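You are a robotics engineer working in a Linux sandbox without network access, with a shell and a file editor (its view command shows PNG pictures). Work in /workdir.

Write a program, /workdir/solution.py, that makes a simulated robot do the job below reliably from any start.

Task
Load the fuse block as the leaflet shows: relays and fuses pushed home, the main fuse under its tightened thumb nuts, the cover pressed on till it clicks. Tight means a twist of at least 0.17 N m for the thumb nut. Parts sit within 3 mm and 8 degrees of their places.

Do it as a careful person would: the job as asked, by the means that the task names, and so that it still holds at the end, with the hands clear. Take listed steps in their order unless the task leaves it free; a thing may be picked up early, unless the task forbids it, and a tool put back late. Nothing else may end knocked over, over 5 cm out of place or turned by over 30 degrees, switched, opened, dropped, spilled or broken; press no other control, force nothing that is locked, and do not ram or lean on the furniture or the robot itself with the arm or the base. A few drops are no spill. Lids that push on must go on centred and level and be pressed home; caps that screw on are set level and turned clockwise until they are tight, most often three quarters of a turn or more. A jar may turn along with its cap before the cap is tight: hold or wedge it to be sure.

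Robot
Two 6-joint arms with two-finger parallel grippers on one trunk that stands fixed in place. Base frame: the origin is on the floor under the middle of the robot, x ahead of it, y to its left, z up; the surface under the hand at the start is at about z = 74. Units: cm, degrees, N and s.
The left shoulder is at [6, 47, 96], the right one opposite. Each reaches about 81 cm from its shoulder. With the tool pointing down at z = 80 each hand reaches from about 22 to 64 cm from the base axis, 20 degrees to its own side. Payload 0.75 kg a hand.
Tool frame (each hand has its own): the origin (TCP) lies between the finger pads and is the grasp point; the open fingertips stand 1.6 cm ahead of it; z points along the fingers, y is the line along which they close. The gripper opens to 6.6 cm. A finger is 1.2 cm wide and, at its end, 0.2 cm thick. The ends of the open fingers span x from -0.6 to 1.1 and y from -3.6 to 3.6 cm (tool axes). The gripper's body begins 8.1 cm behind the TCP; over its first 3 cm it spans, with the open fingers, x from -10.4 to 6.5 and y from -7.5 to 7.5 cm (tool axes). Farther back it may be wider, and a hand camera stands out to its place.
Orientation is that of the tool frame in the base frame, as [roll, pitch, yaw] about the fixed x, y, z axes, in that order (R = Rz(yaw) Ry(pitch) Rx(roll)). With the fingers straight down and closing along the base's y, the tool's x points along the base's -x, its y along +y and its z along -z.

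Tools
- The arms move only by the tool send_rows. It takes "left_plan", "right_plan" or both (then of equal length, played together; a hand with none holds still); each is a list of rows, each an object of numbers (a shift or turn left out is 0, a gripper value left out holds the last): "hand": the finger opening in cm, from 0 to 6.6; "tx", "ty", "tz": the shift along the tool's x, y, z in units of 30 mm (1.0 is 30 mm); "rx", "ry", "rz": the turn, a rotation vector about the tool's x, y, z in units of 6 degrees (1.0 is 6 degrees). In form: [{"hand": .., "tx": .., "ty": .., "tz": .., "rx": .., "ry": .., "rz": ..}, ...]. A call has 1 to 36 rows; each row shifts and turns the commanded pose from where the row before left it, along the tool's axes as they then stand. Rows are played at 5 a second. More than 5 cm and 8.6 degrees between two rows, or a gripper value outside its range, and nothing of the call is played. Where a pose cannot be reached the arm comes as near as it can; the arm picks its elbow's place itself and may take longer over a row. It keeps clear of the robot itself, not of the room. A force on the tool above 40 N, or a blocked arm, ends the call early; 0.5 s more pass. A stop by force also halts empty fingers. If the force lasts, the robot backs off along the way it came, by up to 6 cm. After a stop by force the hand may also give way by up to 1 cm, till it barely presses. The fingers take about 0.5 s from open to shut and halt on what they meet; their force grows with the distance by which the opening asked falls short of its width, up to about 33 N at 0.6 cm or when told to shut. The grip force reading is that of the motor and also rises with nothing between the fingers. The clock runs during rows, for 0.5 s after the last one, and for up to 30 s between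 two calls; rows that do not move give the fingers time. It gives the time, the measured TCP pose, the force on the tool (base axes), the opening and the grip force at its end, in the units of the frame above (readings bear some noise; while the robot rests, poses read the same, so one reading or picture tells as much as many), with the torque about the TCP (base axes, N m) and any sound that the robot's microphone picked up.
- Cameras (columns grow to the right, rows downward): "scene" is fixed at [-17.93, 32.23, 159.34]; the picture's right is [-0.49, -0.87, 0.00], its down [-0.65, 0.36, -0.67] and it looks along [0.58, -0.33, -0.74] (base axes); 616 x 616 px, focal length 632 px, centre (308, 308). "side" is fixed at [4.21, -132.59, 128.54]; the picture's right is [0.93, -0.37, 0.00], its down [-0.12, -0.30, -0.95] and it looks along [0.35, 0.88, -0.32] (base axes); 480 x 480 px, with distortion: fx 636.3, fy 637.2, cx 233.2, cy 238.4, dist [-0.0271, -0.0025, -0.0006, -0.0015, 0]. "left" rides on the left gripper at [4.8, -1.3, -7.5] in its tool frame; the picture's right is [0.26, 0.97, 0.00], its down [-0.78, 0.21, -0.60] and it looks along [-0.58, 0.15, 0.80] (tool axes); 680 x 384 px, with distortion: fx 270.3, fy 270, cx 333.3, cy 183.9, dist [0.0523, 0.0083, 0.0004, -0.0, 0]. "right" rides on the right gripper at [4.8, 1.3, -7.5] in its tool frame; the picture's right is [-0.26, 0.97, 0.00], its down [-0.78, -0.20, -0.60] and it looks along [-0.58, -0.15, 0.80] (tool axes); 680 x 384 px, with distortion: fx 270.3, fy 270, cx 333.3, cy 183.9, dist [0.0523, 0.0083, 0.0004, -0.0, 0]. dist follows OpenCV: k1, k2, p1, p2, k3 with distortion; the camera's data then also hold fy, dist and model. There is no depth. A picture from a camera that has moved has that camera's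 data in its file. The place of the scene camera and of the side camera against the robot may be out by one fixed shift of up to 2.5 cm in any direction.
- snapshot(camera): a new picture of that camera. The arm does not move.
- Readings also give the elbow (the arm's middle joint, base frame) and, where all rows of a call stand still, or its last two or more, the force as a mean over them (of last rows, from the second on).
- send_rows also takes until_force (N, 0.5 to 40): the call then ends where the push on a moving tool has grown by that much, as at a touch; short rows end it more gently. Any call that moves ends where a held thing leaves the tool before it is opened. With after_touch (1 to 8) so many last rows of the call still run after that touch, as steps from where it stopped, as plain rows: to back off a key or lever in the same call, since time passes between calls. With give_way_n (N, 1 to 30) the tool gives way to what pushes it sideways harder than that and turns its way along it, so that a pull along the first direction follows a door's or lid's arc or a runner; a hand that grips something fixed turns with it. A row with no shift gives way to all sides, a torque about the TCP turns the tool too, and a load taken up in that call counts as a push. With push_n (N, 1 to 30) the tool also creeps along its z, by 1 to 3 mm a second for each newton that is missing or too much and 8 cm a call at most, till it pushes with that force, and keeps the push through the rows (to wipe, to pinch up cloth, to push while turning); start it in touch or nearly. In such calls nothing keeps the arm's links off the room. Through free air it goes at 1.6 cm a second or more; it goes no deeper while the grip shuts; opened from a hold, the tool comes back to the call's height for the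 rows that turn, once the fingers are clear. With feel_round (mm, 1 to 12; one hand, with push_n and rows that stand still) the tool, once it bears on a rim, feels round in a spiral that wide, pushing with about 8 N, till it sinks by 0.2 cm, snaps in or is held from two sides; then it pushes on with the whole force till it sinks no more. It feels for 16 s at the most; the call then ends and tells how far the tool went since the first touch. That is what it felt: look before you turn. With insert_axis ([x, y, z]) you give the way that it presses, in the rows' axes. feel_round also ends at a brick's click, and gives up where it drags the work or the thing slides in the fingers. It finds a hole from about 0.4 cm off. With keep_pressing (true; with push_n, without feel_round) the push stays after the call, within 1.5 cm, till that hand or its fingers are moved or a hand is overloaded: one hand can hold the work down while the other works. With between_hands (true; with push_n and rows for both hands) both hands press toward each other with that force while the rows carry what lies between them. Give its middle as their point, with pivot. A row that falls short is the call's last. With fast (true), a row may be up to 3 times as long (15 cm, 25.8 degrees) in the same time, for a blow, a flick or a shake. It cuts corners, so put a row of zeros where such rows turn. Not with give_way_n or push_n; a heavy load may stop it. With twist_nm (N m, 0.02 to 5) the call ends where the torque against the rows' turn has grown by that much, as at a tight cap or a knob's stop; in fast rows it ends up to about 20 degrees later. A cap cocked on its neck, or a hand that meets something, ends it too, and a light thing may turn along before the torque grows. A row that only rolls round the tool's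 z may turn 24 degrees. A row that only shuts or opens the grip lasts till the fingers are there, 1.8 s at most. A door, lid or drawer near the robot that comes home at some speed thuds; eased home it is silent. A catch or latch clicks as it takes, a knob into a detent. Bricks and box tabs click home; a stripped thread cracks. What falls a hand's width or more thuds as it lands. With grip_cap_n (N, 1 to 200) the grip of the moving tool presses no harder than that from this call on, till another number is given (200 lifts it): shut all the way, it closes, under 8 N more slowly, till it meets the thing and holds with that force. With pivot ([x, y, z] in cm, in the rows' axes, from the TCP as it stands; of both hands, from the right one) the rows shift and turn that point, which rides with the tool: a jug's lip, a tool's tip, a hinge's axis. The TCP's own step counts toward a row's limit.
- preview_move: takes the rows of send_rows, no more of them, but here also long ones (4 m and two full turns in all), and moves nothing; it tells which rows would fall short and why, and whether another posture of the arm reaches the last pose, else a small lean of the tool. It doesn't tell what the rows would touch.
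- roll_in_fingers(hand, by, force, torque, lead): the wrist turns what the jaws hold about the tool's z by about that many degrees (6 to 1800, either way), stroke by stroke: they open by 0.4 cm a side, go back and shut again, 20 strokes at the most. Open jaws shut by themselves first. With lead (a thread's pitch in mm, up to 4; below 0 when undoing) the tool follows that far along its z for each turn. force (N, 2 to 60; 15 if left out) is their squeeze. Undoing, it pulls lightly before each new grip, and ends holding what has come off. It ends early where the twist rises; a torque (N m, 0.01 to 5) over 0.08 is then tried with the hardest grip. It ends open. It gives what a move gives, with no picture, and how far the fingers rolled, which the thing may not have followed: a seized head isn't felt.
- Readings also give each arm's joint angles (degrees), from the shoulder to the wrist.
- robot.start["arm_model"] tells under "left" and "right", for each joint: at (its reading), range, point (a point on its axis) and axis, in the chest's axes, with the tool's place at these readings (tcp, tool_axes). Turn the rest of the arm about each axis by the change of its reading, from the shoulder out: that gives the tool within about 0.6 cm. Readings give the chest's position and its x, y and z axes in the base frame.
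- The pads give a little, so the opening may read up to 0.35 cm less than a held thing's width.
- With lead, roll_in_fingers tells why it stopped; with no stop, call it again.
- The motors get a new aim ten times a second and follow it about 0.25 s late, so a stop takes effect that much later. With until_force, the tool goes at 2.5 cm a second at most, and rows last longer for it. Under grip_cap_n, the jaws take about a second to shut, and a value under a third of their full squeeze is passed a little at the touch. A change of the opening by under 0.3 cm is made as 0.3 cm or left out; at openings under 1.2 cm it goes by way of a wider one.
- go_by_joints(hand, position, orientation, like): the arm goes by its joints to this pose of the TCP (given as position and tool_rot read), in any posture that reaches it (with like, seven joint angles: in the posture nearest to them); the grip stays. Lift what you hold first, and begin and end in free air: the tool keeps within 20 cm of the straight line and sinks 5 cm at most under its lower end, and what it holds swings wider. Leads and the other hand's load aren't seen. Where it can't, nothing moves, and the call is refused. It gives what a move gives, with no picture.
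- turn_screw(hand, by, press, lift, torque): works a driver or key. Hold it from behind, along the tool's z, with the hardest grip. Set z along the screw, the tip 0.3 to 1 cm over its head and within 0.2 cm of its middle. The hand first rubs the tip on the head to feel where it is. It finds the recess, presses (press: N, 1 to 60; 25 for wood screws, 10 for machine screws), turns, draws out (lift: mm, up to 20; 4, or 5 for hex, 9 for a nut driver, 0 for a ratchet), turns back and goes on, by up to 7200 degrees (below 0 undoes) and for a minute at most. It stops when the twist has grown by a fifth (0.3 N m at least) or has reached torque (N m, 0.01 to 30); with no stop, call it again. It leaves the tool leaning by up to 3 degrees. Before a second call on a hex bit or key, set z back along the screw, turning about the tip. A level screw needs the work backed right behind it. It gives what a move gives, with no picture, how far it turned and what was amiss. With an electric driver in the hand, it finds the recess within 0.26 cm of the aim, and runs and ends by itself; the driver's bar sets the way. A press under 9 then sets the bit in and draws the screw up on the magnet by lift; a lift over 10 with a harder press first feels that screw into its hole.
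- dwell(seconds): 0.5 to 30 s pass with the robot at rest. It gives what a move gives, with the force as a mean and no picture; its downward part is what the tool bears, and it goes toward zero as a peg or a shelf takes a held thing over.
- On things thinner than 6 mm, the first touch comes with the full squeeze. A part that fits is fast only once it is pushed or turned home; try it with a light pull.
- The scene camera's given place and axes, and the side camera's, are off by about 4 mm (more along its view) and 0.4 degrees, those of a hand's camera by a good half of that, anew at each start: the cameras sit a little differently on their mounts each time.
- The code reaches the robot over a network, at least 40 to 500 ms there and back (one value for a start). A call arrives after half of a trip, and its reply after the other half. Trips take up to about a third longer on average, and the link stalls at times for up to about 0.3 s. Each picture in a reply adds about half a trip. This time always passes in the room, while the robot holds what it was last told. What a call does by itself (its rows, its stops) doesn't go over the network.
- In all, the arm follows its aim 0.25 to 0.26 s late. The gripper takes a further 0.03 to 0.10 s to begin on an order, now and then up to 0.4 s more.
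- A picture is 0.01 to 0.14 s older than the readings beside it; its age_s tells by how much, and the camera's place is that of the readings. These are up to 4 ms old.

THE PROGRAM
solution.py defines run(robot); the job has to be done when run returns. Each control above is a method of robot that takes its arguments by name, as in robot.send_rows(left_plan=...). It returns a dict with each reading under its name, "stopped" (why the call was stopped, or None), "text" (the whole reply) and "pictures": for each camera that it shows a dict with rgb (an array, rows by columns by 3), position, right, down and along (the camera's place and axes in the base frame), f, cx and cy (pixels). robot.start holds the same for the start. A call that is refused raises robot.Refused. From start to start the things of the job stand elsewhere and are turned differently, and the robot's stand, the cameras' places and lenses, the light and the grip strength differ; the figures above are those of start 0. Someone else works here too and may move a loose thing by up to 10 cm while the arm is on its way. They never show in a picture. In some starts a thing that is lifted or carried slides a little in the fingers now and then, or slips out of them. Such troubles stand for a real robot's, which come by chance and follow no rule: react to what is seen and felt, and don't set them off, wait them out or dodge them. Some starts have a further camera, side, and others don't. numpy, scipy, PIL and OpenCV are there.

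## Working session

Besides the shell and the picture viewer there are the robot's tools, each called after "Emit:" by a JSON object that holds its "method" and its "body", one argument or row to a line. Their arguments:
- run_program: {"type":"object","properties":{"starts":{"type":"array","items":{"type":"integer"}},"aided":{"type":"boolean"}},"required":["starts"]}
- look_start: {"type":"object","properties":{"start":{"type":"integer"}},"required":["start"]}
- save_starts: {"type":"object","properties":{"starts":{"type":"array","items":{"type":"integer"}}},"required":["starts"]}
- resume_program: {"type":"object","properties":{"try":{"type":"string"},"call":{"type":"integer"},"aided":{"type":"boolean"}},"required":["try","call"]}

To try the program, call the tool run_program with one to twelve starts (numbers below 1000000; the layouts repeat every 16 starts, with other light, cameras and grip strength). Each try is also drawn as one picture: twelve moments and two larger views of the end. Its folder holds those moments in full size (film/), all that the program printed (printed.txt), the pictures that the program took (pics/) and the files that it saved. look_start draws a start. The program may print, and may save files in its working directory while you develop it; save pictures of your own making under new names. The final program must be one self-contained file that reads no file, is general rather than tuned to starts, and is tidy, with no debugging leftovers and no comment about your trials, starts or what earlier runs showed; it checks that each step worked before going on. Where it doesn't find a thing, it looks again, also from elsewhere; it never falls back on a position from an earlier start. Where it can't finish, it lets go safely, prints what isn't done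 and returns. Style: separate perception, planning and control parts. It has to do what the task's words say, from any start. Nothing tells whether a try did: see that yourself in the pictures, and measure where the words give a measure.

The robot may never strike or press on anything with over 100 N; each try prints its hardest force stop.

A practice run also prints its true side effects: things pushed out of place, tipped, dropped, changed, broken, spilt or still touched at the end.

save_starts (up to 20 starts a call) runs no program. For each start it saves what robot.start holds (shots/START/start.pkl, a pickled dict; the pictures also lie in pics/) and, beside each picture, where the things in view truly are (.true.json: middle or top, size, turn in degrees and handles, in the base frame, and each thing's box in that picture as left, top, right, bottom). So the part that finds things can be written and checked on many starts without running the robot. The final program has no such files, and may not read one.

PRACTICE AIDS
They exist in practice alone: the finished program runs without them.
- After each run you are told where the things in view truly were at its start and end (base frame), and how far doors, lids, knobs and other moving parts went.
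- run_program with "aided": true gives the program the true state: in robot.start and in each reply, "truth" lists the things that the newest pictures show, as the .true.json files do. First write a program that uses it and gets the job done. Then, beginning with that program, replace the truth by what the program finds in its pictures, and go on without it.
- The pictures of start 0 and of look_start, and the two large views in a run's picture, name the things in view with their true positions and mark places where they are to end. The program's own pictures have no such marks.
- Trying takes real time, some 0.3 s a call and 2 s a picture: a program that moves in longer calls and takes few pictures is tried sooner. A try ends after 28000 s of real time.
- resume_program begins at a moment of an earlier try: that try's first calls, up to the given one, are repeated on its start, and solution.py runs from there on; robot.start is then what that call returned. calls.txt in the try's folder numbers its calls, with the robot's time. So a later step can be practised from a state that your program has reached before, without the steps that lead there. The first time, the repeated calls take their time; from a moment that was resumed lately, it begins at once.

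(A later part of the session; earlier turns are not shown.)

```bash
cd /workdir && cat src/c_kit.py
```

```text
# ======================================================================================
# Perception: what the pieces look like and where the leaflet puts them
# ======================================================================================

TABLE_Z, TRAY_Z, BLOCK_Z = 74.0, 75.78, 78.5
TABLE_GREEN = (95, 150, 115)


@dataclass(frozen=True)
class Shape:
    """A plug-in part's housing, with its hole in the tray and its outline and slots on the block."""

    half: tuple
    body: float
    blades: float
    type_size: float
    hole: tuple
    outline: tuple
    slots: tuple


LARGE = Shape((1.4, 1.4), 2.5, 1.1, 0.64, (1.22, 0.95), (1.5, 1.5),
              ((0.81, 0, 0.138, 0.412), (0, 0.84, 0.412, 0.138), (0, -0.84, 0.412, 0.138), (-0.83, 0, 0.412, 0.138)))
SMALL = Shape((0.78, 1.15), 2.6, 1.1, 0.46, (0.53, 1.07), (0.868, 1.25),
              ((0, 0.7, 0.412, 0.138), (0, 0, 0.412, 0.138), (0.45, -0.745, 0.138, 0.345), (-0.45, -0.745, 0.138, 0.345)))
BLADE = Shape((0.45, 1.46), 2.2, 1.25, 0.868, (0.13, 1.3), (0.54, 1.555),
              ((0, 0.82, 0.138, 0.5), (0, -0.82, 0.138, 0.5)))


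@dataclass(frozen=True, eq=False)
class Kind:
    """A sort of piece. Its frame lies in the middle of its top, with x across the grip."""

    name: str
    width: float     # across the grip
    depth: float     # how far the fingers reach down its sides
    height: float    # as it stands on the table
    period: float    # the turn after which it is the same; 0 if it is round
    passes: tuple    # (face, reach) to look for on the table, from rough to fine
    close_up: tuple  # the same for the piece in the fingers or on the block
    blots: tuple     # (corners, colour) as seen from afar
    shape: Shape = None


def lettering(lines, size, ink, middle=(0.01, 0.0), margin=0.08):
    """The passes that find a label which is upright from -x: as a whole, then letter by letter."""
    label, letters = (Drawing((1.5, 1.5), res, 0.8 - 0.5 * ink) for res in (0.03, 0.02))
    for row, words in enumerate(lines):
        x, y = np.add(middle, (0.696 * ((len(lines) - 1) / 2 - row), 0.04 * size - 0.005 * (len(lines) - 1)))
        label.text(words, x, y, size, ink)
        letters.marks += letters.text(words, x, y, size, ink)
    reach = np.abs(letters.marks)
    label.marks = [(0.0, 0.0, *(reach[:, :2] + reach[:, 2:]).max(0) + (0.0, margin))]
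    return (label, 0.6), (letters, 0.12), (letters, 0.05)


def plug_in(name, shape, colour, lines, ink):
    """A relay or a blade fuse."""
    passes = lettering(lines, shape.type_size, ink)
    return Kind(name, 2 * shape.half[0], shape.body - 0.9, shape.body + shape.blades, 360, passes, passes,
                ((cuboid(*shape.half, 0), colour),), shape)


def outlined(name, width, depth, height, period, *bodies, label=()):
    """A piece known by its outlines, as (mix of colours, corners, colour), and perhaps a label across it."""
    solid = Solid(*[body[:2] for body in bodies])
    passes = tuple((solid, reach) for reach in (0.5, 0.25, 0.12, 0.06))
    close_up = tuple((Reversible(face), reach) for face, reach in label) or passes
    return Kind(name, width, depth, height, period, passes, close_up, tuple(body[1:] for body in bodies))


WHITE = plug_in("white relay", LARGE, (235, 235, 235), ("12V", "70A"), 0.0)
BLACK = plug_in("black relay", LARGE, (55, 55, 58), ("12V", "40A"), 1.0)
BLUE = plug_in("blue relay", SMALL, (50, 100, 215), ("12V 20A",), 1.0)
BROWN = plug_in("brown relay", SMALL, (130, 80, 55), ("12V 30A",), 1.0)
AMPS = {amps: plug_in(f"{amps} A fuse", BLADE, colour, (str(amps),), ink) for amps, colour, ink in (
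    (20, (220, 205, 70), 0.0), (30, (60, 160, 80), 1.0), (40, (230, 145, 55), 0.0),
    (50, (205, 50, 50), 1.0), (60, (50, 95, 205), 1.0))}
MAIN_FUSE = outlined("main fuse", 1.9, 1.15, 1.4, 180,
                     (PALE, cuboid(0.95, 3.555, -1.26), (200, 200, 200)),
                     (PURPLE, cuboid(0.96, 1.21, -0.12), (135, 70, 185)),
                     *[(-PALE, ring(0.44, -1.26) + (0, y, 0), TABLE_GREEN) for y in (2.55, -2.55)],
                     label=lettering(("125A",), 0.66, 1.0, (0.07, -0.07), -0.4))
NUT = outlined("thumb nut", 2.42, 1.2, 2.1, 0,
               (RED, np.vstack([ring(1.12, 0.0), ring(1.22, -0.12, -1.48)]), (220, 60, 55)),
               (-RED, ring(0.408, 0.0), (50, 20, 20)))
COVER = outlined("cover", 1.4, 1.35, 6.4, 180,
                 (PALE, cuboid(0.71, 2.8, 0.0, -1.6), (215, 215, 215)), (BRIGHT, cuboid(0.68, 2.78, 0.0), (215, 215, 215)))
COVER_HALF = (8.5, 11.5)


@dataclass(frozen=True)
class Place:
    """Where on the tray or the block a piece belongs: its top when home, and its way there once it has entered."""

    name: str
    kind: Kind
    x: float
    y: float
    z: float
    travel: float
    yaw: float = 0.0

    @property
    def top(self):
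        return level(self.x, self.y, self.yaw, self.z)


def slot(name, kind, x, y):
    return Place(name, kind, x, y, kind.shape.body, kind.shape.blades)


HOLES = [slot(kind.name, kind, x, 11.0 - 5.5 * column)
         for x, row in ((5.45, (WHITE, BLACK, BLACK, BLUE, BLUE)),
                        (-0.35, (AMPS[50], AMPS[60], AMPS[60], BROWN, BROWN)),
                        (-5.15, (AMPS[20], AMPS[20], AMPS[30], AMPS[30], AMPS[40])))
         for column, kind in enumerate(row)]
RELAY_SOCKETS = ([slot(f"K{k + 1}", kind, 5.41, 8.31 - 4.61 * k) for k, kind in enumerate((BLACK, WHITE, BLACK))]
                 + [slot(f"K{k + 4}", kind, 1.0, 8.6 - 3.4 * k) for k, kind in enumerate((BLUE, BROWN, BROWN, BLUE))])
FUSE_SOCKETS = [slot(f"{amps} A", AMPS[amps], x, 8.6 - 3.4 * k)
                for x, row in ((-2.8, (30, 60, 20, 40)), (-6.0, (20, 50, 30, 60))) for k, amps in enumerate(row)]
MAIN_SEAT = Place("MAIN", MAIN_FUSE, -0.17, -7.7, 2.0, 1.1, 90.0)
STUDS = [Place(name, NUT, x, -7.71, 2.85, 0.6, 90.0) for name, x in (("far stud", 2.37), ("near stud", -2.74))]
LEDGE = Place("block", COVER, 0.0, 0.0, 5.2, 1.2)


def block_print(res):
    face = Drawing((7.8, 10.6), res, 0.3)
    for socket in RELAY_SOCKETS + FUSE_SOCKETS:
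        x, y, (half_x, half_y) = socket.x, socket.y, socket.kind.shape.outline
        face.box(x, y, half_x + 0.022, half_y + 0.022, 1.0)
        face.box(x, y, half_x - 0.022, half_y - 0.022, 0.3)
        for dx, dy, slot_x, slot_y in socket.kind.shape.slots:
            face.box(x + dx, y + dy, slot_x + 0.035, slot_y + 0.035, 1.0)
            face.box(x + dx, y + dy, slot_x - 0.04, slot_y - 0.04, 0.0)
            face.marks.append((x + dx, y + dy, slot_x + 0.2, slot_y + 0.2))
        face.marks += face.text(socket.name, x - half_x - 0.553, y + 0.015, 1.02)
    face.marks += face.text("PDU 12 V", 5.813, -7.712, 1.14) + face.text("MAIN 125 A", -5.792, -7.67, 0.92)
    return face


def hole_print(shape):
    face = Drawing((1.8, 1.8), 0.04, 0.9)
    face.box(0.0, 0.0, *shape.hole, 0.0)
    face.marks = [(0.0, 0.0, shape.hole[0] + 0.35, shape.hole[1] + 0.35)]
    return face


def tray_sketch(filled):
    """The tray's colours, with a rim of table round it."""
    face = Drawing((9.5, 15.0), 0.25, TABLE_GREEN)
    face.box(0.42, 0.0, 7.5, 13.25, (210, 210, 210))
    for hole in HOLES:
        shape, colour = hole.kind.shape, hole.kind.blots[0][1]
        half = np.maximum(shape.half, 0.7) if hole in filled else shape.hole
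        face.box(hole.x, hole.y, *half, colour if hole in filled else (30, 30, 30))
    return face


def piece_sketch(kind):
    """A piece's colours, with a rim of table round it."""
    face = Drawing(np.abs(kind.blots[0][0][:, :2]).max(0) + 0.8, 0.15, TABLE_GREEN)
    for corners, colour in kind.blots:
        face.blot(corners, colour)
    return face
```

```bash
cd /workdir && cat src/d_things.py src/e_plan.py
```

```text
# ======================================================================================
# Perception: where things stand
# ======================================================================================


class Belief:
    """A Gaussian estimate of the arms' reading errors and of where the things stand."""

    def __init__(self):
        self.mean, self.cov, self.spans = np.zeros(0), np.zeros((0, 0)), {}

    def __getitem__(self, name):
        return self.mean[self.spans[name]]

    def reset(self, name, value, sigma):
        if name not in self.spans:
            self.spans[name] = len(self.mean) + np.arange(len(value))
            self.mean, self.cov = np.pad(self.mean, (0, len(value))), np.pad(self.cov, (0, len(value)))
        span = self.spans[name]
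        self.mean[span], self.cov[span], self.cov[:, span] = value, 0.0, 0.0
        self.loosen(name, sigma)

    def loosen(self, name, sigma):
        self.cov[self.spans[name], self.spans[name]] += np.square(sigma)

    def fit(self, names, misses):
        """The named values that best explain the misses, what is left of these, and a way to adopt them."""
        span = np.concatenate([self.spans[name] for name in names])
        root = np.linalg.cholesky(self.cov[np.ix_(span, span)])
        step, spread, left = robust_fit(lambda x: misses(self.mean[span] + root @ x), len(span))

        def adopt():
            gain = self.cov[:, span] @ np.linalg.inv(root).T
            self.mean += gain @ step
            self.cov += gain @ (spread - np.eye(len(span))) @ gain.T

        return self.mean[span] + root @ step, left, adopt

    def camera(self, shot):
        return nudged(shot.read, self[shot.side]) @ shot.mount


class Thing:
    """Something that stands level at a known height."""

    def __init__(self, belief, name, height):
        self.belief, self.name, self.height = belief, name, height

    @property
    def pose(self):
        return level(*self.belief[self.name], self.height)

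    def seen(self, shot):
        """Its expected pose in a picture's camera."""
        return inv(self.belief.camera(shot)) @ self.pose

    def expect(self, pose):
        self.belief.reset(self.name, [*pose[:2, 3], heading(pose)], [1.5, 1.5, 4.0])

    def faces(self, reach):
        """What there is to see: (pose on the thing, face, how far it may be off)."""
        raise NotImplementedError

    def follow(self, shot, seen, reaches, enough):
        """Closes in on the faces from a guess, and adopts the result if enough clues agree."""
        def seen_with(values):
            return inv(nudged(shot.read, values[:6]) @ shot.mount) @ level(*values[6:], self.height)

        for reach in reaches:
            misses = gather(shot, seen, self.faces(reach), reach)
            if misses is None:
                return False
            values, left, adopt = self.belief.fit((shot.side, self.name), lambda v: misses(seen_with(v)))
            seen = seen_with(values)
        #D trace('follow', name=self.name, n=len(left), good=int((left < 2.5).sum()), enough=enough, left=np.median(left), seen=seen)
        if (left < 2.5).sum() < enough:
            return False
        adopt()
        return True


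class Block(Thing):
    def __init__(self, belief):
        super().__init__(belief, "block", BLOCK_Z)
        self.print, self.coarse = block_print(0.04), block_print(0.1)
        self.filled = []

    def faces(self, reach):
        return [(np.eye(4), self.print, 0.0)] + [(place.top, place.kind.close_up[0][0], 0.07) for place in self.filled]

    def track(self, shot):
        """Refines the estimate from a picture in which the block is about where it was expected."""
        return self.follow(shot, self.seen(shot), (0.4, 0.12), 9)

    def _candidates(self, shot, pose, reach, swing):
        seen = inv(self.belief.camera(shot)) @ pose
        guesses = [seen @ level(0, 0, yaw, lift) for yaw in range(-swing, swing + 1, 3) for lift in (-0.8, 0.0, 0.8)]
        return [guess for _, guess in self.coarse.search(shot, guesses, reach)[:4]]

    def regain(self, shot):
        """Finds the block again after a long move."""
        guesses = self._candidates(shot, self.pose, 3.0, 6) + [self.seen(shot)]
        return any(self.follow(shot, guess, (0.5, 0.25, 0.12), 14) for guess in guesses)

    def find(self, shot, middle, reach):
        for guess in self._candidates(shot, shift(*middle, BLOCK_Z), reach, 15):
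            self.expect(self.belief.camera(shot) @ guess)
            if self.follow(shot, guess, (0.5, 0.25, 0.12), 25):
                return True
        return False


class Tray(Thing):
    def __init__(self, belief):
        super().__init__(belief, "tray", TRAY_Z)
        self.filled = list(HOLES)
        self.holes = {shape: hole_print(shape) for shape in (LARGE, SMALL, BLADE)}

    def faces(self, reach):
        return [(hole.top, hole.kind.passes[0][0], 0.04) if hole in self.filled else
                (shift(hole.x, hole.y), self.holes[hole.kind.shape], 0.03) for hole in HOLES]

    def track(self, shot):
        return self.follow(shot, self.seen(shot), (0.4, 0.12), 2)

    def find(self, shot, middle, reach):
        camera = self.belief.camera(shot)
        guesses = [inv(camera) @ level(*middle, yaw, TRAY_Z + 0.8) for yaw in range(-80, 81, 4)]
        for score, guess in tray_sketch(self.filled).search(shot, guesses, reach)[:3]:
            #D trace('guess', name=self.name, score=score, pose=camera @ guess)
            self.expect(camera @ guess)
            if self.follow(shot, self.seen(shot), (1.3, 0.5, 0.15), 4):
                return True
        return False


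class Loose(Thing):
    """A piece that stands on the table."""

    def __init__(self, belief, kind):
        super().__init__(belief, kind.name, TABLE_Z + kind.height)
        self.kind, self.sketch = kind, piece_sketch(kind)

    def faces(self, reach):
        return [(np.eye(4), next(face for face, within in self.kind.passes if within <= reach), 0.0)]

    def track(self, shot):
        reaches = [reach for _, reach in self.kind.passes]
        return self.follow(shot, self.seen(shot), reaches, 0.5 * len(self.kind.passes[-1][0]))

    def find(self, shot, middle, reach):
        camera, period = self.belief.camera(shot), self.kind.period
        guesses = [inv(camera) @ level(*middle, yaw, self.height) for yaw in np.arange(-period / 2, period / 2 + 1, 10)]
        for score, guess in self.sketch.search(shot, guesses, reach)[:5]:
            #D trace('guess', name=self.name, score=score, pose=camera @ guess)
            self.expect(camera @ guess)
            if score > 0.68 and self.track(shot):
                return True
        return False
# ======================================================================================
# Planning
# ======================================================================================

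SIGN = {"left": 1, "right": -1}


def parked(side):
    return shift(28.0, 42.0 * SIGN[side], 102.0) @ down()


def overlook(side, x, y, z):
    """A tool pose whose camera looks straight down."""
    return shift(x, y, z) @ down(90 * SIGN[side], 30)


def viewpoints(side):
    """Tool poses from which a hand's camera sees its side of the table, strip by strip."""
    return [overlook(side, x, y * SIGN[side], 96.0) for x, y in
            ((44, 32), (44, 47), (36, 18), (52, 38), (33, 40), (44, 60), (50, 22), (32, 4))]


def grasp_on(kind, side, lean):
    """The tool's pose in a piece's frame, leaning toward the arm's side, with the pads' middle on its axis."""
    tool = down(90 * SIGN[side], lean)
    middle = carry(tool, (0.35, 0.0, 1.6 - kind.depth / 2))
    return shift(0.0, -middle[1], -kind.depth - carry(tool, FINGER[1:3])[:, 2].min()) @ tool


def hovering(tool, height):
    """A pose above a grasp, drawn back so that the camera keeps the piece in view."""
    steep = np.degrees(np.arcsin(tool[2, 0]))
    return shift(z=height) @ tool @ shift(x=max(0.0, height - 2.5) * max(0.0, 15.0 - steep) / 60.0)


def plan_grasp(arm, kind, top, goal, leans):
    """A turn of the piece's frame that leaves it looking the same, and a grasp that reaches both `top` and `goal`."""
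    apart = heading(goal) - heading(top)
    spins = np.arange(0.0, 360.0, kind.period) if kind.period else apart + np.arange(-90.0, 91.0, 30.0)
    for lean in leans:
        grasp = grasp_on(kind, arm.side, lean)
        if arm.reaches(goal @ grasp, hovering(goal @ grasp, 6.0)):
            for spin in sorted(spins, key=lambda spin: abs(wrap(spin - apart))):
                tool = top @ turn("z", spin) @ grasp
                if arm.reaches(tool, hovering(tool, 9.0)):
                    return turn("z", spin), grasp
    return None


def next_offset(missed, spread):
    """Where to try a part next that has stood on its socket at the `missed` offsets."""
    grid = lattice(8, 8) * spread / 2.5

    def near(points, width):
        return np.exp(-0.5 * (np.linalg.norm(grid[:, None] - points, axis=2) / width) ** 2)

    chance = near(np.zeros((1, 2)), spread)[:, 0] * (1 - 0.85 * near(np.reshape(missed, (-1, 2)), 0.06)).prod(1)
    return grid[(near(grid, 0.06) @ chance).argmax()]
```

```bash
cd /workdir && cat src/f_arm.py
```

```text
# ======================================================================================
# Control
# ======================================================================================


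class Trouble(Exception):
    """A step didn't work out."""


class Chain:
    """The kinematics of one arm, as its readings see it."""

    def __init__(self, model, chest):
        self.real = [k for k, axis in enumerate(model["axis"]) if norm(axis) > 0.5]
        self.rest, self.limits = np.array(model["at"])[self.real], np.array(model["range"])[self.real]
        self.points = carry(chest, np.array(model["point"])[self.real])
        self.axes = np.array([chest[:3, :3] @ model["axis"][k] / norm(model["axis"][k]) for k in self.real])
        self.tool = chest @ frame(Rotation.from_matrix(np.transpose(model["tool_axes"])).as_matrix(), model["tcp"])

    def forward(self, joints):
        """The tool's pose, and its step for a degree of each joint."""
        turns = Rotation.from_rotvec(self.axes * (joints - self.rest)[:, None], degrees=True).as_matrix()
        pose, points, axes = np.eye(4), [], []
        for point, axis, rot in zip(self.points, self.axes, turns):
            points.append(carry(pose, point))
            axes.append(pose[:3, :3] @ axis)
            pose = pose @ frame(rot, point - rot @ point)
        pose = pose @ self.tool
        return pose, np.hstack([np.radians(np.cross(axes, pose[:3, 3] - points)), axes]).T

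    def inverse(self, goal, joints):
        """Joint angles near the given ones for a pose, and how far they fall short of it."""
        weights = np.array([1.0, 1.0, 1.0, 0.3, 0.3, 0.3])
        for _ in range(60):
            pose, slope = self.forward(joints)
            miss, slope = between(pose, goal) * weights, slope * weights[:, None]
            if norm(miss) < 1e-3:
                break
            step = np.linalg.solve(slope.T @ slope + 2e-4 * np.eye(6), slope.T @ miss)
            joints = np.clip(joints + step * min(1.0, 15.0 / np.abs(step).max()), *self.limits.T)
        return joints, norm(miss)


class Arm:
    """One arm. Poses are true ones in the room, but for `read` and `aim`, which the robot deals in.

    The joints are soft and stick, so the aim is put ahead of the goal, joint by joint: by the sag,
    by the lead that overcomes friction, and by what a wanted push winds them up.
    """

    SPRING = np.array([3.8, 3.8, 5.0, 1.2, 1.5, 1.2])    # N m per degree
    BAND = np.array([0.12, 0.88, 0.3, 0.12, 0.16, 0.1])  # degrees of lead that set a joint going
    OPEN = 6.6

    def __init__(self, robot, side, belief):
        self.robot, self.side, self.belief = robot, side, belief
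        start = robot.start
        chest = frame(np.transpose(start["chest axes"]), start["chest position"])
        self.chain = Chain(start["arm_model"][side], chest)
        self.sag = np.array([0.0, -1.15, -0.6, 0.0, 0.0, 0.0])
        self._note(start)
        self.aim = self.looked_from = self.read
        picture = start["pictures"][side]
        axes = Rotation.from_matrix(np.column_stack([picture["right"], picture["down"], picture["along"]]))
        self.mount = inv(self.read) @ frame(axes.as_matrix(), picture["position"])
        belief.reset(side, np.zeros(6), [0.7, 0.7, 0.7, 3.0, 3.0, 3.0])

    @property
    def pose(self):
        return nudged(self.read, self.belief[self.side])

    def _note(self, reply):
        def reading(name):
            return np.array(reply[f"{self.side}_{name}"], float)

        self.reply, self.gap, self.force = reply, float(reading("finger_gap")), reading("force")
        self.read = turn("xyz", reading("tool_rot"))
        self.read[:3, 3] = reading("position")
        self.joints, _ = self.chain.inverse(self.read, reading("joint angles")[self.chain.real])

    def solve(self, goal):
        """Joint angles that truly bring the tool to a pose, and how far they fall short."""
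        return self.chain.inverse(nudged(goal, -self.belief[self.side]), self.joints)

    def reaches(self, *goals):
        """Whether the tool gets to these poses with every joint clear of its limits."""
        for goal in goals:
            joints, short = self.solve(goal)
            if short > 0.05 or np.abs(joints[:, None] - self.chain.limits).min() < 4.0:
                return False
        return True

    def jump(self, goal):
        """Goes through free air by the joints, which also tells exactly where the aim lies."""
        angles = Rotation.from_matrix(goal[:3, :3]).as_euler("xyz", degrees=True)
        self._note(self.robot.go_by_joints(hand=self.side, position=goal[:3, 3].tolist(), orientation=angles.tolist(),
                                           like=self.reply[f"{self.side}_joint angles"]))
        self.aim = goal

    def _send(self, legs, still=1, gap=None, **options):
        """Leads the aim along (pose, cm per row) legs."""
        rows, aim = [], self.aim
        for goal, pace in legs:
            step = between(aim, goal)
            count = int(max(1, np.ceil(norm(step[:3]) / pace), np.ceil(norm(step[3:]) / min(8.0, 2.0 + 2.0 * pace))))
            for pose in [nudged(aim, step * k / count) for k in range(1, count + 1)]:
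                row = to_step(inv(aim) @ pose) / (3, 3, 3, 6, 6, 6)
                rows.append((dict(zip(("tx", "ty", "tz", "rx", "ry", "rz"), row.tolist())), pose))
                aim = pose
        rows += [({}, aim) for _ in range(still)]
        if gap is not None:
            rows[0][0]["hand"] = float(np.clip(gap, 0.0, self.OPEN))
        for first in range(0, len(rows), 36):
            batch = rows[first:first + 36]
            self._note(self.robot.send_rows(**{f"{self.side}_plan": [row for row, _ in batch]}, **options))
            self.aim = self.read if self.reply["stopped"] else batch[-1][1]
            #D trace('send', side=self.side, aim=self.aim, read=self.read, pose=self.pose, force=self.force, gap=self.gap, rows=len(batch), plan=[row for row, _ in batch], sag=self.sag.copy(), text=self.reply['text'], stopped=self.reply['stopped'])
            if any("out of reach" in key for key in self.reply):
                self.aim = self.read
                raise Trouble(f"the {self.side} hand can't reach so far")
            if self.reply["stopped"]:
                return False
        return True

    def move(self, goal, pace=0.3, push=None, gap=None):
        """One step toward a pose; with `push` the tool bears down on something with that force (N)."""
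        before, (want, short) = self.joints, self.solve(goal)
        if short > 0.05:
            raise Trouble(f"the {self.side} hand can't reach so far")
        way = np.clip((want - before) / 0.04, -1.0, 1.0)
        lead = self.sag + self.BAND * way
        if push is not None:
            lead = lead + np.degrees(self.chain.forward(want)[1][2] * -push) / 100 / self.SPRING
        legs = [(self.chain.forward(want + lead)[0], pace)]
        if norm(between(self.pose, goal)[:3]) > pace:
            legs.insert(0, (self.chain.forward(before + lead)[0], 4.0))
        else:
            legs = [(legs[0][0], 4.0)]
        free = self._send(legs, gap=gap)
        if free and push is None:
            moved = self.joints - before
            way = np.where(np.abs(moved) > np.maximum(0.06, 0.4 * self.BAND), np.sign(moved), way)
            self.sag += 0.5 * (want + lead - self.joints - self.BAND * way - self.sag)
        #D trace('move', side=self.side, goal=goal, miss=between(goal, self.pose), push=push, dq=self.joints - want, way=way)
        return free

    def travel(self, goal, gap=None, height=87.0):
        """Goes up to a height that clears the things on the table, across, and down to a pose."""
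        if self.pose[2, 3] < height - 0.5:
            self.move(shift(z=height - self.pose[2, 3]) @ self.pose, 1.5)
        if goal[2, 3] < height - 0.5:
            self.move(shift(z=height - goal[2, 3]) @ goal, 3.0, gap=gap)
        self.move(goal, 3.0 if goal[2, 3] > height - 0.5 else 1.0, gap=gap)

    def settle(self, goal, within, pace=0.3, tries=4):
        """Steps toward a pose till the tool is that near it across."""
        for _ in range(tries):
            self.move(goal, pace)
            if norm(between(self.pose, goal)[:2]) < within:
                return

    def grip(self, gap, **options):
        self._send([], still=4, gap=gap, **options)

    def look(self):
        """A picture from the hand's camera; the reading error may have drifted with the posture."""
        step = between(self.looked_from, self.read)
        far, round_by = min(norm(step[:3]), 40.0), min(norm(step[3:]), 60.0)
        self.belief.loosen(self.side, np.repeat([0.01 + 0.015 * far + 0.005 * round_by,
                                                 0.03 + 0.03 * far + 0.015 * round_by], 3))
        self.looked_from = self.read
        picture = self.robot.snapshot(camera=self.side)["pictures"][self.side]
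        #D trace('look', gap=self.gap, side=self.side, pic=picture, read=self.read, mount=self.mount, mean=self.belief.mean.copy(), cov=self.belief.cov.copy(), spans=dict(self.belief.spans))
        shot = Shot(picture, self.side, self.read, self.mount)
        for finger in fingers(self.gap):
            shot.hide(carry(inv(self.mount), finger))
        return shot
```

```bash
cd /workdir && cat src/g_job.py exp/trace.py
```

```text
class Hand:
    """An arm with the piece that it holds; `held` is the pose of the piece's top in the tool's frame."""

    def __init__(self, arm):
        self.arm, self.kind, self.held = arm, None, None

    @property
    def top(self):
        return self.arm.pose @ self.held

    def tool_for(self, top):
        return top @ inv(self.held)

    def check(self, shot, slack=(0.05, 0.1, 0.1, 0.3, 0.3, 1.0)):
        """Measures the piece in the fingers anew."""
        slack = np.multiply(slack, (1, 1, 1, 1, 1, 1 if self.kind.period else 0.01))
        seen = find_piece(shot, self.kind, inv(self.arm.mount) @ self.held, slack)
        if seen is not None:
            self.held = self.arm.mount @ seen
        return seen is not None


class Job:
    """The steps of the leaflet."""

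    def __init__(self, robot):
        self.belief = Belief()
        self.left, self.right = (Hand(Arm(robot, side, self.belief)) for side in ("left", "right"))
        self.block, self.tray = Block(self.belief), Tray(self.belief)

    def get_ready(self):
        """Finds where each camera sits on its hand, and the block."""
        for arm in (self.right.arm, self.left.arm):
            arm.jump(parked(arm.side))
        for arm in (self.right.arm, self.left.arm):
            for x, y in ((32, 8), (32, 20), (45, 45), (32, 35)):
                arm.travel(overlook(arm.side, x, y * SIGN[arm.side], 88.0))
                mount = find_mount(arm.look(), arm.gap)
                if mount is not None:
                    arm.mount = mount
                    break
            #D say('mount', arm.side, arm.mount[:3, 3], x, y)
            if arm is self.right.arm:
                arm.travel(parked(arm.side))
        self.seek(arm, self.block, [overlook("left", x, y, 92.0) for x, y in ((46, 3), (44, 10), (40, -3))])

    def seek(self, arm, thing, views=None):
        for view in views or viewpoints(arm.side):
            if arm.reaches(view):
                arm.travel(view, gap=arm.OPEN)
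                if thing.find(arm.look(), view[:2, 3] - (0, 5 * SIGN[arm.side]), 22.0):
                    #D say('found', thing.name, self.belief[thing.name], 'from', view[:3, 3])
                    return
        raise Trouble(f"the {thing.name} is nowhere to be seen")

    def close_in(self, arm, thing, spot, kind, goal, leans):
        """Brings the open fingers round a piece; gives its pose on the thing and the grasp, or None if it is gone."""
        def planned():
            plan = plan_grasp(arm, kind, thing.pose @ spot, goal, leans)
            if plan is None:
                raise Trouble(f"the {kind.name} is out of reach")
            return spot @ plan[0], plan[1]

        arm.travel(hovering(thing.pose @ np.matmul(*planned()), 9.0), gap=kind.width + 1.6)
        if not thing.find(arm.look(), thing.pose[:2, 3], 3.0):
            return None
        spot, grasp = planned()
        for height, pace in ((5.0, 0.8), (2.4, 0.5), (0.0, 0.3)):
            arm.settle(hovering(thing.pose @ spot @ grasp, height), 0.5 if height > 3 else 0.25, pace, tries=2)
            if not thing.track(arm.look()):
                return None
        return spot, grasp

    def take(self, hand, thing, spot, kind, goal, leans):
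        """Picks up the piece at `spot` on a thing, with a grasp that also reaches the goal."""
        arm = hand.arm
        for _ in range(5):
            found = thing.name in self.belief.spans and self.close_in(arm, thing, spot, kind, goal, leans)
            if found:
                break
            #D say('lost', thing.name)
            self.seek(arm, thing)
        else:
            raise Trouble(f"the {kind.name} can't be reached")
        spot, grasp = found
        arm.grip(0.0)
        self.belief.loosen(thing.name, (0.05, 0.05, 0.2))
        thing.track(arm.look())
        off = to_step(grasp @ inv(arm.pose) @ thing.pose @ spot)
        #D say('take', kind.name, 'gap', arm.gap, 'off', off, 'lean', np.degrees(np.arcsin(grasp[2, 0])))
        hand.kind, hand.held = kind, inv(grasp) @ from_step(off * (0, 1, 1, 1, 0, 0))
        arm.move(shift(z=2.5) @ arm.pose, 0.4)
        arm.move(shift(z=4.0) @ arm.pose, 1.5)
        if abs(arm.gap - kind.width) > 0.35 or not hand.check(arm.look(), (0.1, 0.15, 0.15, 0.4, 0.5, 1.5)):
            raise Trouble(f"the {kind.name} isn't in the hand")

    def offset(self, hand, place):
        """Looks, and tells how the held piece's foot lies to where it belongs."""
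        shot = hand.arm.look()
        tracked = self.block.track(shot) or self.block.regain(shot)
        seen = hand.check(shot)
        foot = shift(z=-place.kind.height)
        off = to_step(inv(self.block.pose @ place.top @ foot) @ hand.top @ foot)
        #D say('  ', _sys._getframe(1).f_code.co_name, int(tracked), int(seen), off, 'F', hand.arm.force[2], 'stop' * bool(hand.arm.reply['stopped']), sounds(hand.arm))
        return off

    def over(self, hand, place, height, offset=(0.0, 0.0)):
        """The tool pose that holds the piece at a height over its home."""
        return hand.tool_for(self.block.pose @ place.top @ shift(*offset, height))

    def enter(self, hand, place):
        """Sets the held piece into its place, trying round about till it sinks in."""
        arm, lip, missed = hand.arm, place.travel, []
        arm.travel(hovering(self.over(hand, place, 0.0), lip + 4.5), height=82.5 + place.kind.height + 1.0)
        self.block.regain(arm.look())
        arm.move(self.over(hand, place, lip + 1.8), 0.5)
        self.offset(hand, place)
        for _ in range(12):
            offset = next_offset(missed, 0.08)
            for height, within in ((lip + 0.7, 0.3), (lip + 0.25, 0.06)):
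                arm.settle(self.over(hand, place, height, offset), within, 0.25)
                self.offset(hand, place)
            arm.settle(self.over(hand, place, lip + 0.15, offset), 0.04, 0.1)
            arm.move(self.over(hand, place, lip - 0.25, offset), 0.1, push=0.0)
            arm.move(self.over(hand, place, lip - 0.5, offset), 0.1, push=4.0)
            off = self.offset(hand, place)
            if off[2] < lip - 0.25:
                return
            missed.append(off[:2])
            arm.move(shift(z=0.5) @ arm.pose, 0.3, push=0.0)
        raise Trouble(f"the {place.kind.name} doesn't go into {place.name}")

    def press(self, hand, place, forces=(10.0, 17.0, 23.0, 28.0, 32.0, 35.0)):
        """Pushes ever harder till the piece is home, and once more."""
        home = False
        for force in forces:
            hand.arm.move(self.over(hand, place, -0.05), 0.2, push=force)
            was, home = home, self.offset(hand, place)[2] < 0.18
            if was and home:
                break
        hand.arm.move(hand.arm.pose, push=0.0)
        return home

    def let_go(self, hand):
        arm = hand.arm
        arm.grip(hand.kind.width + 1.0)
        hand.kind = hand.held = None
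        arm.move(shift(z=2.5) @ arm.pose, 0.4)
        arm.move(shift(z=2.5) @ arm.pose, 1.0)

    def inspect(self, arm, place):
        """How a piece lies to where it belongs, or None if it isn't there."""
        shot = arm.look()
        self.block.track(shot)
        expected = self.block.seen(shot) @ place.top
        seen = find_piece(shot, place.kind, expected, np.array([0.3, 0.3, 0.6, 1.0, 1.0, 3.0]))
        #D say('  inspect', place.name, None if seen is None else to_step(inv(expected) @ seen))
        return None if seen is None else to_step(inv(expected) @ seen)

    def set_down(self, hand, top):
        """Stands the held piece on the table."""
        arm = hand.arm
        arm.travel(hovering(hand.tool_for(top), 3.0))
        self.block.regain(arm.look())
        arm.settle(hand.tool_for(shift(z=0.6) @ top), 0.2)
        for _ in range(8):
            height = hand.top[2, 3]
            arm.move(hand.tool_for(shift(z=height - top[2, 3] - 0.3) @ top), 0.1, push=1.0)
            #D say('  down', hand.top[2, 3] - top[2, 3], arm.force[2])
            if hand.top[2, 3] > height - 0.08 and height < top[2, 3] + 0.4:
                break
        loose = Loose(self.belief, hand.kind)
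        loose.expect(hand.top)
        self.let_go(hand)
        return loose

    def plug(self, socket):
        """Moves a part from the tray into its socket; by way of the table if the left hand can't reach that."""
        kind, hand, leans = socket.kind, self.left, (30.0, 35.0, 40.0)
        hole = next(hole for hole in self.tray.filled if hole.kind is kind)
        seat, stop = self.block.pose @ socket.top, level(32.0, 0.0, 0.0, TABLE_Z + kind.height)
        direct = plan_grasp(hand.arm, kind, stop, seat, leans) is not None
        #D say('PLUG', socket.name, direct)
        self.take(hand, self.tray, hole.top, kind, seat if direct else stop, leans)
        self.tray.filled.remove(hole)
        if not direct:
            loose = self.set_down(hand, stop)
            hand.arm.travel(parked("left"))
            hand = self.right
            hand.arm.travel(overlook("right", 42.0, -10.0, 92.0))
            self.block.regain(hand.arm.look())
            self.take(hand, loose, np.eye(4), kind, seat, leans)
        self.enter(hand, socket)
        self.press(hand, socket)
        self.let_go(hand)
        self.inspect(hand.arm, socket)
        self.block.filled.append(socket)
        if not direct:
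            hand.arm.travel(parked("right"))
import pickle as _pickle, traceback as _tb, sys as _sys
LOG=[]
def trace(tag, **k):
    if 'pic' in k:
        p=dict(k['pic']); p['png']=cv2.imencode('.png',np.ascontiguousarray(p.pop('rgb')))[1]; k['pic']=p
    f=_sys._getframe(1); where=[]
    while f and f.f_code.co_name!='run': where.append(f.f_code.co_name); f=f.f_back
    LOG.append(dict(tag=tag, where=where[::-1], **k))
def save(): _pickle.dump(LOG, open('log.pkl','wb'))
def say(*a):
    s=' '.join(np.array2string(np.asarray(x),precision=2,suppress_small=True,floatmode='fixed',sign=' ',max_line_width=200) if isinstance(x,(np.ndarray,float,np.floating)) else str(x) for x in a)
    LOG.append(dict(tag='say',text=s))

def sounds(arm):
    return ' '.join(l[:150] for l in arm.reply['text'].split('\n') if 'sound' in l or 'click' in l or 'heard' in l)

import types as _types
class Tap:
    def __init__(s, robot, n=0): s._r=robot; s.n=n; s.start=robot.start; s.Refused=robot.Refused; s.clock=0.0
    def __getattr__(s, k):
        f=getattr(s._r,k)
        def call(**kw):
            s.n+=1; r=f(**kw); s.clock=r.get('clock',s.clock); return r
        return call
def _shared(robot):
    m=_types.ModuleType(__name__); m.__dict__.update(globals()); _sys.modules[__name__]=m
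    d={'robot':robot}
    for k,v in list(globals().items()):
        for i,x in (enumerate(v) if isinstance(v,(list,tuple)) else v.items() if isinstance(v,dict) else [('',v)]):
            if isinstance(x,(Kind,Place,Shape)) and not k.startswith('_'): d[f'{k}{i}']=x
    return d
def checkpoint(obj, robot, name):
    ids={id(v):k for k,v in _shared(robot).items()}
    with open(f'cp_{name}.pkl','wb') as f:
        p=_pickle.Pickler(f); p.persistent_id=lambda o: ids.get(id(o)); p.dump((robot.n,robot.clock,obj))
    say('CHECKPOINT',name,robot.n,robot.clock)
def revive(robot, path):
    d=_shared(robot)
    u=_pickle.Unpickler(open('/workdir/runs/'+path,'rb')); u.persistent_load=d.get
    robot.n,clock,obj=u.load(); say('REVIVED',robot.n,clock,robot.start['clock']); return obj
def extra(arm): return ' | '.join(l for l in arm.reply['text'].split('\n') if not l.startswith(('left_','chest','right_elbow','right_joint','right_pos','right_tool','clock')))
```

```bash
cd /workdir && for f in exp/n0.py exp/n1.py exp/n2.py exp/n3.py exp/n4.py exp/h3.py dev/an.py dev/crop.py dev/views.py dev/ov.py dev/says.py; do echo "#### $f"; cat $f; done; ls runs; ls runs/022_start0 runs/022_start0/pics | head -60
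```

```text
#### exp/n0.py
def go(robot):
    j=Job(robot); j.get_ready()
    j.left.arm.travel(parked('left'))
    h=j.right; arm=h.arm
    seat=j.block.pose@MAIN_SEAT.top
    j.take(h,Loose(j.belief,MAIN_FUSE),np.eye(4),MAIN_FUSE,seat,(0.,-10.,-20.))
    j.enter(h,MAIN_SEAT)
    arm.move(j.over(h,MAIN_SEAT,-0.1),0.2,push=2.); j.offset(h,MAIN_SEAT)
    arm.move(arm.pose,push=0.); j.let_go(h); j.inspect(arm,MAIN_SEAT)
    checkpoint(j,robot,'fuse')
    stud=STUDS[1]
    nut=Loose(j.belief,NUT); j.seek(arm,nut)
    j.take(h,nut,np.eye(4),NUT,j.block.pose@stud.top,(0.,))
    arm.travel(hovering(j.over(h, stud, 0.0), 5.5))
    j.block.regain(arm.look())
    arm.move(j.over(h, stud, 2.8), 0.5); j.offset(h,stud)
    # the left hand watches
    L=j.left.arm
    for yaw,lean,d in ((90,60,9),(90,55,9),(70,55,9),(70,50,9),(60,45,9)):
        g=j.block.pose@stud.top@shift(z=0.5)@turn('z',-90)@down(yaw,-lean)@shift(z=-d)
        say(yaw,lean,g[:3,3],g[:3,2],L.reaches(g))
    checkpoint(j,robot,'nut')
def run(robot):
    try: go(Tap(robot))
    finally: save()
#### exp/n1.py
def go(robot):
    j=revive(robot,'018_start0/cp_nut.pkl'); h=j.right; arm=h.arm; stud=STUDS[1]; lip=stud.travel
    def at(z,spin=0.): return h.tool_for(j.block.pose@stud.top@shift(z=z)@turn('z',spin))
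    def rep(tag):
        j.offset(h,stud); say('      ',tag,'held',to_step(inv(down(-90))@inv(h.held))[:5],extra(arm))
    arm.settle(at(lip+0.8,35),0.2); rep('a')
    arm.settle(at(lip+0.35,35),0.06); rep('b')
    arm.settle(at(lip+0.2,35),0.04); rep('c')
    arm.move(at(lip-0.1,35),0.35,push=0.); rep('touch')
    arm.move(at(lip-0.2,35),0.35,push=2.); rep('push')
    checkpoint(j,robot,'touch')
    for s in (20,5,-10,-25,-40):
        arm.move(at(lip-0.25,s),0.35,push=2.); rep(f'turn {s}')
    checkpoint(j,robot,'turned')
    arm.move(at(lip+0.3,-40),0.35,push=0.); rep('lift')
def run(robot):
    try: go(Tap(robot))
    finally: save()
#### exp/n2.py
def go(robot):
    j=revive(robot,'019_start0/cp_turned.pkl'); h=j.right; arm=h.arm; stud=STUDS[1]
    h.held=inv(arm.pose)@j.block.pose@stud.top@shift(z=0.58)@turn('z',-40)
    def at(z,spin=0.): return h.tool_for(j.block.pose@stud.top@shift(z=z)@turn('z',spin))
    def look():
        shot=arm.look(); j.block.track(shot); e=j.block.seen(shot)@stud.top
        s=find_piece(shot,NUT,e@shift(z=look.z),np.array([.02,.02,.3,.1,.1,.01]))
        if s is not None: look.z=(inv(e)@s)[2,3]
        return look.z
    look.z=0.6
    say('z',look())
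    for k in range(14):
        arm.grip(3.3); z=look()
        arm.move(at(z,40),3.); arm.move(at(z,40),3.); arm.grip(0.)
        M=[]
        for s in (20,0,-20,-40):
            arm.move(at(z,s),3.,push=0.); M.append(arm.reply['right_moment'][2])
            if abs(M[-1])>0.15: break
        say(k,'z',z,'M',M,'gap',arm.gap,'off',to_step(inv(j.block.pose@stud.top)@h.top),sounds(arm))
        if abs(M[-1])>0.15: break
        checkpoint(j,robot,f's{k}')
    say('z',look())
def run(robot):
    try: go(Tap(robot))
    finally: save()
#### exp/n3.py
def go(robot):
    j=revive(robot,'020_start0/cp_s4.pkl'); h=j.right; arm=h.arm; stud=STUDS[1]
    def look():
        shot=arm.look(); j.block.track(shot); e=j.block.seen(shot)@stud.top
        s=find_piece(shot,NUT,e@shift(z=look.z),np.array([.02,.02,.3,.1,.1,.01]))
        if s is not None: look.z=(inv(e)@s)[2,3]
        return look.z
    def roll(by,still=1,**o):
        n=int(np.ceil(abs(by)/23.9)); rows=[dict(rz=by/n/6) for _ in range(n)]+[{}]*still
        arm._note(robot.send_rows(right_plan=rows,**o)); arm.aim=arm.aim@turn('z',by)
    def at(z,spin): return j.block.pose@stud.top@shift(z=z+1.6-0.75)@turn('z',spin)@down(-90)@shift(-0.05,-0.1,0)
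    look.z=0.5
    arm.grip(3.3); z=look()
    arm.move(at(z+0.2,60),3.)
    for k in range(22):
        z=look(); arm.settle(at(z,60),0.07); pos=(inv(arm.pose)@j.block.pose@stud.top@shift(z=z))[:3,3]
        arm.grip(0.); M=[]; gap=arm.gap
        for s in range(5):
            roll(24); M.append(arm.reply['right_moment'][2])
            if abs(M[-1])>0.16: break
        say(k,'z',z,'nut in tool',pos,'M',M,'gap',gap,arm.gap,sounds(arm))
        if abs(M[-1])>0.16: break
        arm.grip(3.3); roll(-120)
        checkpoint(j,robot,f's{k}')
    say('z',look())
def run(robot):
    try: go(Tap(robot))
    finally: save()
#### exp/n4.py
def go(robot):
    j=revive(robot,'021_start0/cp_s8.pkl'); h=j.right; arm=h.arm; stud=STUDS[1]
    def look():
        shot=arm.look(); j.block.track(shot) or j.block.regain(shot); e=j.block.seen(shot)@stud.top
        s=find_piece(shot,NUT,e@shift(z=look.z),np.array([.02,.02,.3,.1,.1,.01]))
        if s is not None: look.z=(inv(e)@s)[2,3]
        return look.z
    def roll(by,still=1,**o):
        n=int(np.ceil(abs(by)/23.9)); rows=[dict(rz=by/n/6) for _ in range(n)]+[{}]*still
        arm._note(robot.send_rows(right_plan=rows,**o)); arm.aim=arm.aim@turn('z',by)
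    def at(z,spin): return j.block.pose@stud.top@shift(z=z+1.6-0.65)@turn('z',spin)@down(-90)@shift(-0.22,-0.13,0)
    look.z=0.2; j.belief.loosen('right',[.4,.4,.4,1,1,1]); j.block.regain(arm.look())
    hard=0
    for k in range(12):
        z=look(); arm.settle(at(z,60),0.07); pos=(inv(arm.pose)@j.block.pose@stud.top@shift(z=z))[:3,3]
        arm.grip(0.); M=[]; gap=arm.gap; q=[]
        for s in range(8):
            roll(15); M.append(arm.reply['right_moment'][2]); q.append(round(to_step(inv(arm.read)@arm.aim)[5],1))
            if sounds(arm): say(sounds(arm))
        say(k,'z',z,'nut in tool',pos,'M',M,'lag',np.array(q),'gap',gap,arm.gap)
        arm.grip(3.3); roll(-120)
        checkpoint(j,robot,f's{k}')
        hard+=max(M)>0.25
        if hard>1: break
    say('z',look())
def run(robot):
    try: go(Tap(robot))
    finally: save()
#### exp/h3.py
def run(robot):
    b=Belief(); arm=Arm(robot,'left',b)
    arm.jump(shift(40.,20.,95.)@down(90,30))
    q,_=arm.chain.inverse(arm.aim,arm.joints); s=1
    def call(dq,rows,still,**o):
        nonlocal q
        legs=[]
        for k in range(rows):
            q=q+dq; legs.append((arm.chain.forward(q)[0],5.0))
        arm._send(legs,still=still,**o)
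        return arm.chain.forward(q)[1]@(q-arm.joints)
    way=np.array([0.5,1,-1,1,1,1.])
    try:
        for rate,rows,still,o in ((0.05,1,0,{}),(0.05,1,1,{}),(0.05,1,5,{}),(0.05,4,1,{}),(0.015,8,1,{}),(0.2,1,1,{}),(0.2,4,1,{}),(0.2,4,6,{}),(0.6,1,1,{}),(0.6,1,6,{}),(0.2,1,1,dict(until_force=30)),(0.1,1,1,dict(fast=True))):
            s=-s
            call(s*way*0.4,7,1)
            E=np.array([call(s*way*rate,rows,still,**o) for k in range(12)])
            t=np.arange(12); R=E-np.c_[np.ones(12),t]@np.linalg.lstsq(np.c_[np.ones(12),t],E,rcond=None)[0]
            say(rate,rows,still,o,'sd',R.std(0),'diff',np.diff(E,axis=0).std(0),'mean',E.mean(0))
    finally: save()
#### dev/an.py
import glob,sys,pickle,re,os,time
sys.path.insert(0,'/workdir/dev')
exec(compile(re.sub(r'^( *)#D ',r'\1','\n\n\n'.join(open(f).read() for f in sorted(glob.glob('/workdir/src/*.py'))),flags=re.M),'src','exec'))
exec(open('/workdir/exp/trace.py').read())
from viz import sheet
np.set_printoptions(precision=2,suppress=True,linewidth=220,sign=' ',floatmode='fixed')
def load(run):
    L=pickle.load(open(f'/workdir/runs/{run}/log.pkl','rb'))
    if isinstance(L,dict): return L
    for l in L:
        if 'pic' in l and 'png' in l['pic']: l['pic']=Lazy(l['pic'])
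    return L
class Lazy(dict):
    def __missing__(s,k):
        if k=='rgb': return cv2.imdecode(s['png'],1)
        raise KeyError(k)
def last(n=None):
    R=sorted(os.listdir('/workdir/runs')); n=n or R[-1][:3]
    return [r for r in R if r.startswith(f'{int(n):03d}')]
def restore(l):
    b=Belief(); b.mean,b.cov,b.spans=l['mean'].copy(),l['cov'].copy(),dict(l['spans'])
    shot=Shot(l['pic'],l['side'],l['read'],l['mount'])
    for f in fingers(l.get('gap',6.6)): shot.hide(carry(inv(l['mount']),f))
    return b,shot
def looks(run,pat): return [l for l in load(run) if l['tag']=='look' and re.fullmatch(pat,l.get('what') or '/'.join(l['where'][:-1]))]
#### dev/crop.py
exec(open('/workdir/dev/an.py').read())
# usage: crop.py run cols x0,y0,x1,y1 scale pattern [slice]
L=load(sys.argv[1]); x0,y0,x1,y1=map(int,sys.argv[3].split(',')); ims=[];lab=[]
for i,l in enumerate(L):
    if l['tag']=='look' and (re.fullmatch(sys.argv[5],'/'.join(l['where'][:-1])) or re.fullmatch(sys.argv[5],str(i))):
        ims.append(l['pic']['rgb'][y0:y1,x0:x1]); lab.append(f"{i} {l['where'][-2]}")
if len(sys.argv)>6: k=eval(f"np.r_[{sys.argv[6]}]"); ims=[ims[i] for i in k]; lab=[lab[i] for i in k]
sheet(ims,int(sys.argv[2]),'/tmp/a.png',lab,float(sys.argv[4])); print(len(ims))
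#### dev/views.py
exec(open('/workdir/dev/an.py').read())
# usage: views.py cols scale run:pattern ...
ims=[];lab=[]
for a in sys.argv[3:]:
    run,pat=a.split(':'); L=load(run)
    for i,l in enumerate(L):
        if 'pic' in l:
            w=l.get('what') or '/'.join(l['where'][-3:-1])
            if re.fullmatch(pat,w) or re.fullmatch(pat,str(i)): ims.append(l['pic']['rgb']); lab.append(f'{i} {w}')
sheet(ims,int(sys.argv[1]),'/tmp/a.png',lab,float(sys.argv[2])); print(len(ims))
#### dev/ov.py
exec(open('/workdir/dev/an.py').read())
def overlay(shot,items,centre,w,size=480):
    c=np.array(centre,float); k=size/w
    im=cv2.warpAffine(shot.rgb.astype(np.uint8),np.array([[k,0,size/2-k*c[0]],[0,k,size/2-k*c[1]]]),(size,size),flags=cv2.INTER_CUBIC)
    for pts,col in items:
        px=((shot.pixels(pts)-c)*k+size/2).astype(np.float32); cv2.polylines(im,[np.round(cv2.convexHull(px)*16).astype(np.int32)],True,col,1,cv2.LINE_AA,4)
    return im
#### dev/says.py
exec(open('/workdir/dev/an.py').read())
L=load(sys.argv[1]); pat=sys.argv[2] if len(sys.argv)>2 else ''
for l in L:
    if l['tag']=='say' and re.search(pat,l['text']): print(re.sub(r' +',' ',l['text']))
002_start5
003_start0
004_start0
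005_start1
005_start2
005_start3
005_start4
005_start5
005_start6
005_start7
005_start8
006_start0
006_start6
007_start0
007_start6
008_start0
009_start0
009_start4
009_start6
010_start6
011_start0
011_start1
011_start10
011_start3
012_start0
012_start12
012_start2
012_start5
013_start0
013_start12
014_start0
015_start0
016_start0
017_start0
018_start0
019_start0
020_start0
021_start0
022_start0
runs/022_start0:
calls.txt
cp_s0.pkl
cp_s1.pkl
cp_s10.pkl
cp_s11.pkl
cp_s2.pkl
cp_s3.pkl
cp_s4.pkl
cp_s5.pkl
cp_s6.pkl
cp_s7.pkl
cp_s8.pkl
cp_s9.pkl
film
film.png
log.pkl
pics
printed.txt
solution.py

runs/022_start0/pics:
299_right.json
299_right.png
300_right.json
300_right.png
317_right.json
317_right.png
331_right.json
331_right.png
347_right.json
347_right.png
360_right.json
360_right.png
374_right.json
374_right.png
390_right.json
390_right.png
407_right.json
407_right.png
424_right.json
424_right.png
440_right.json
440_right.png
457_right.json
457_right.png
474_right.json
474_right.png
491_right.json
491_right.png
```

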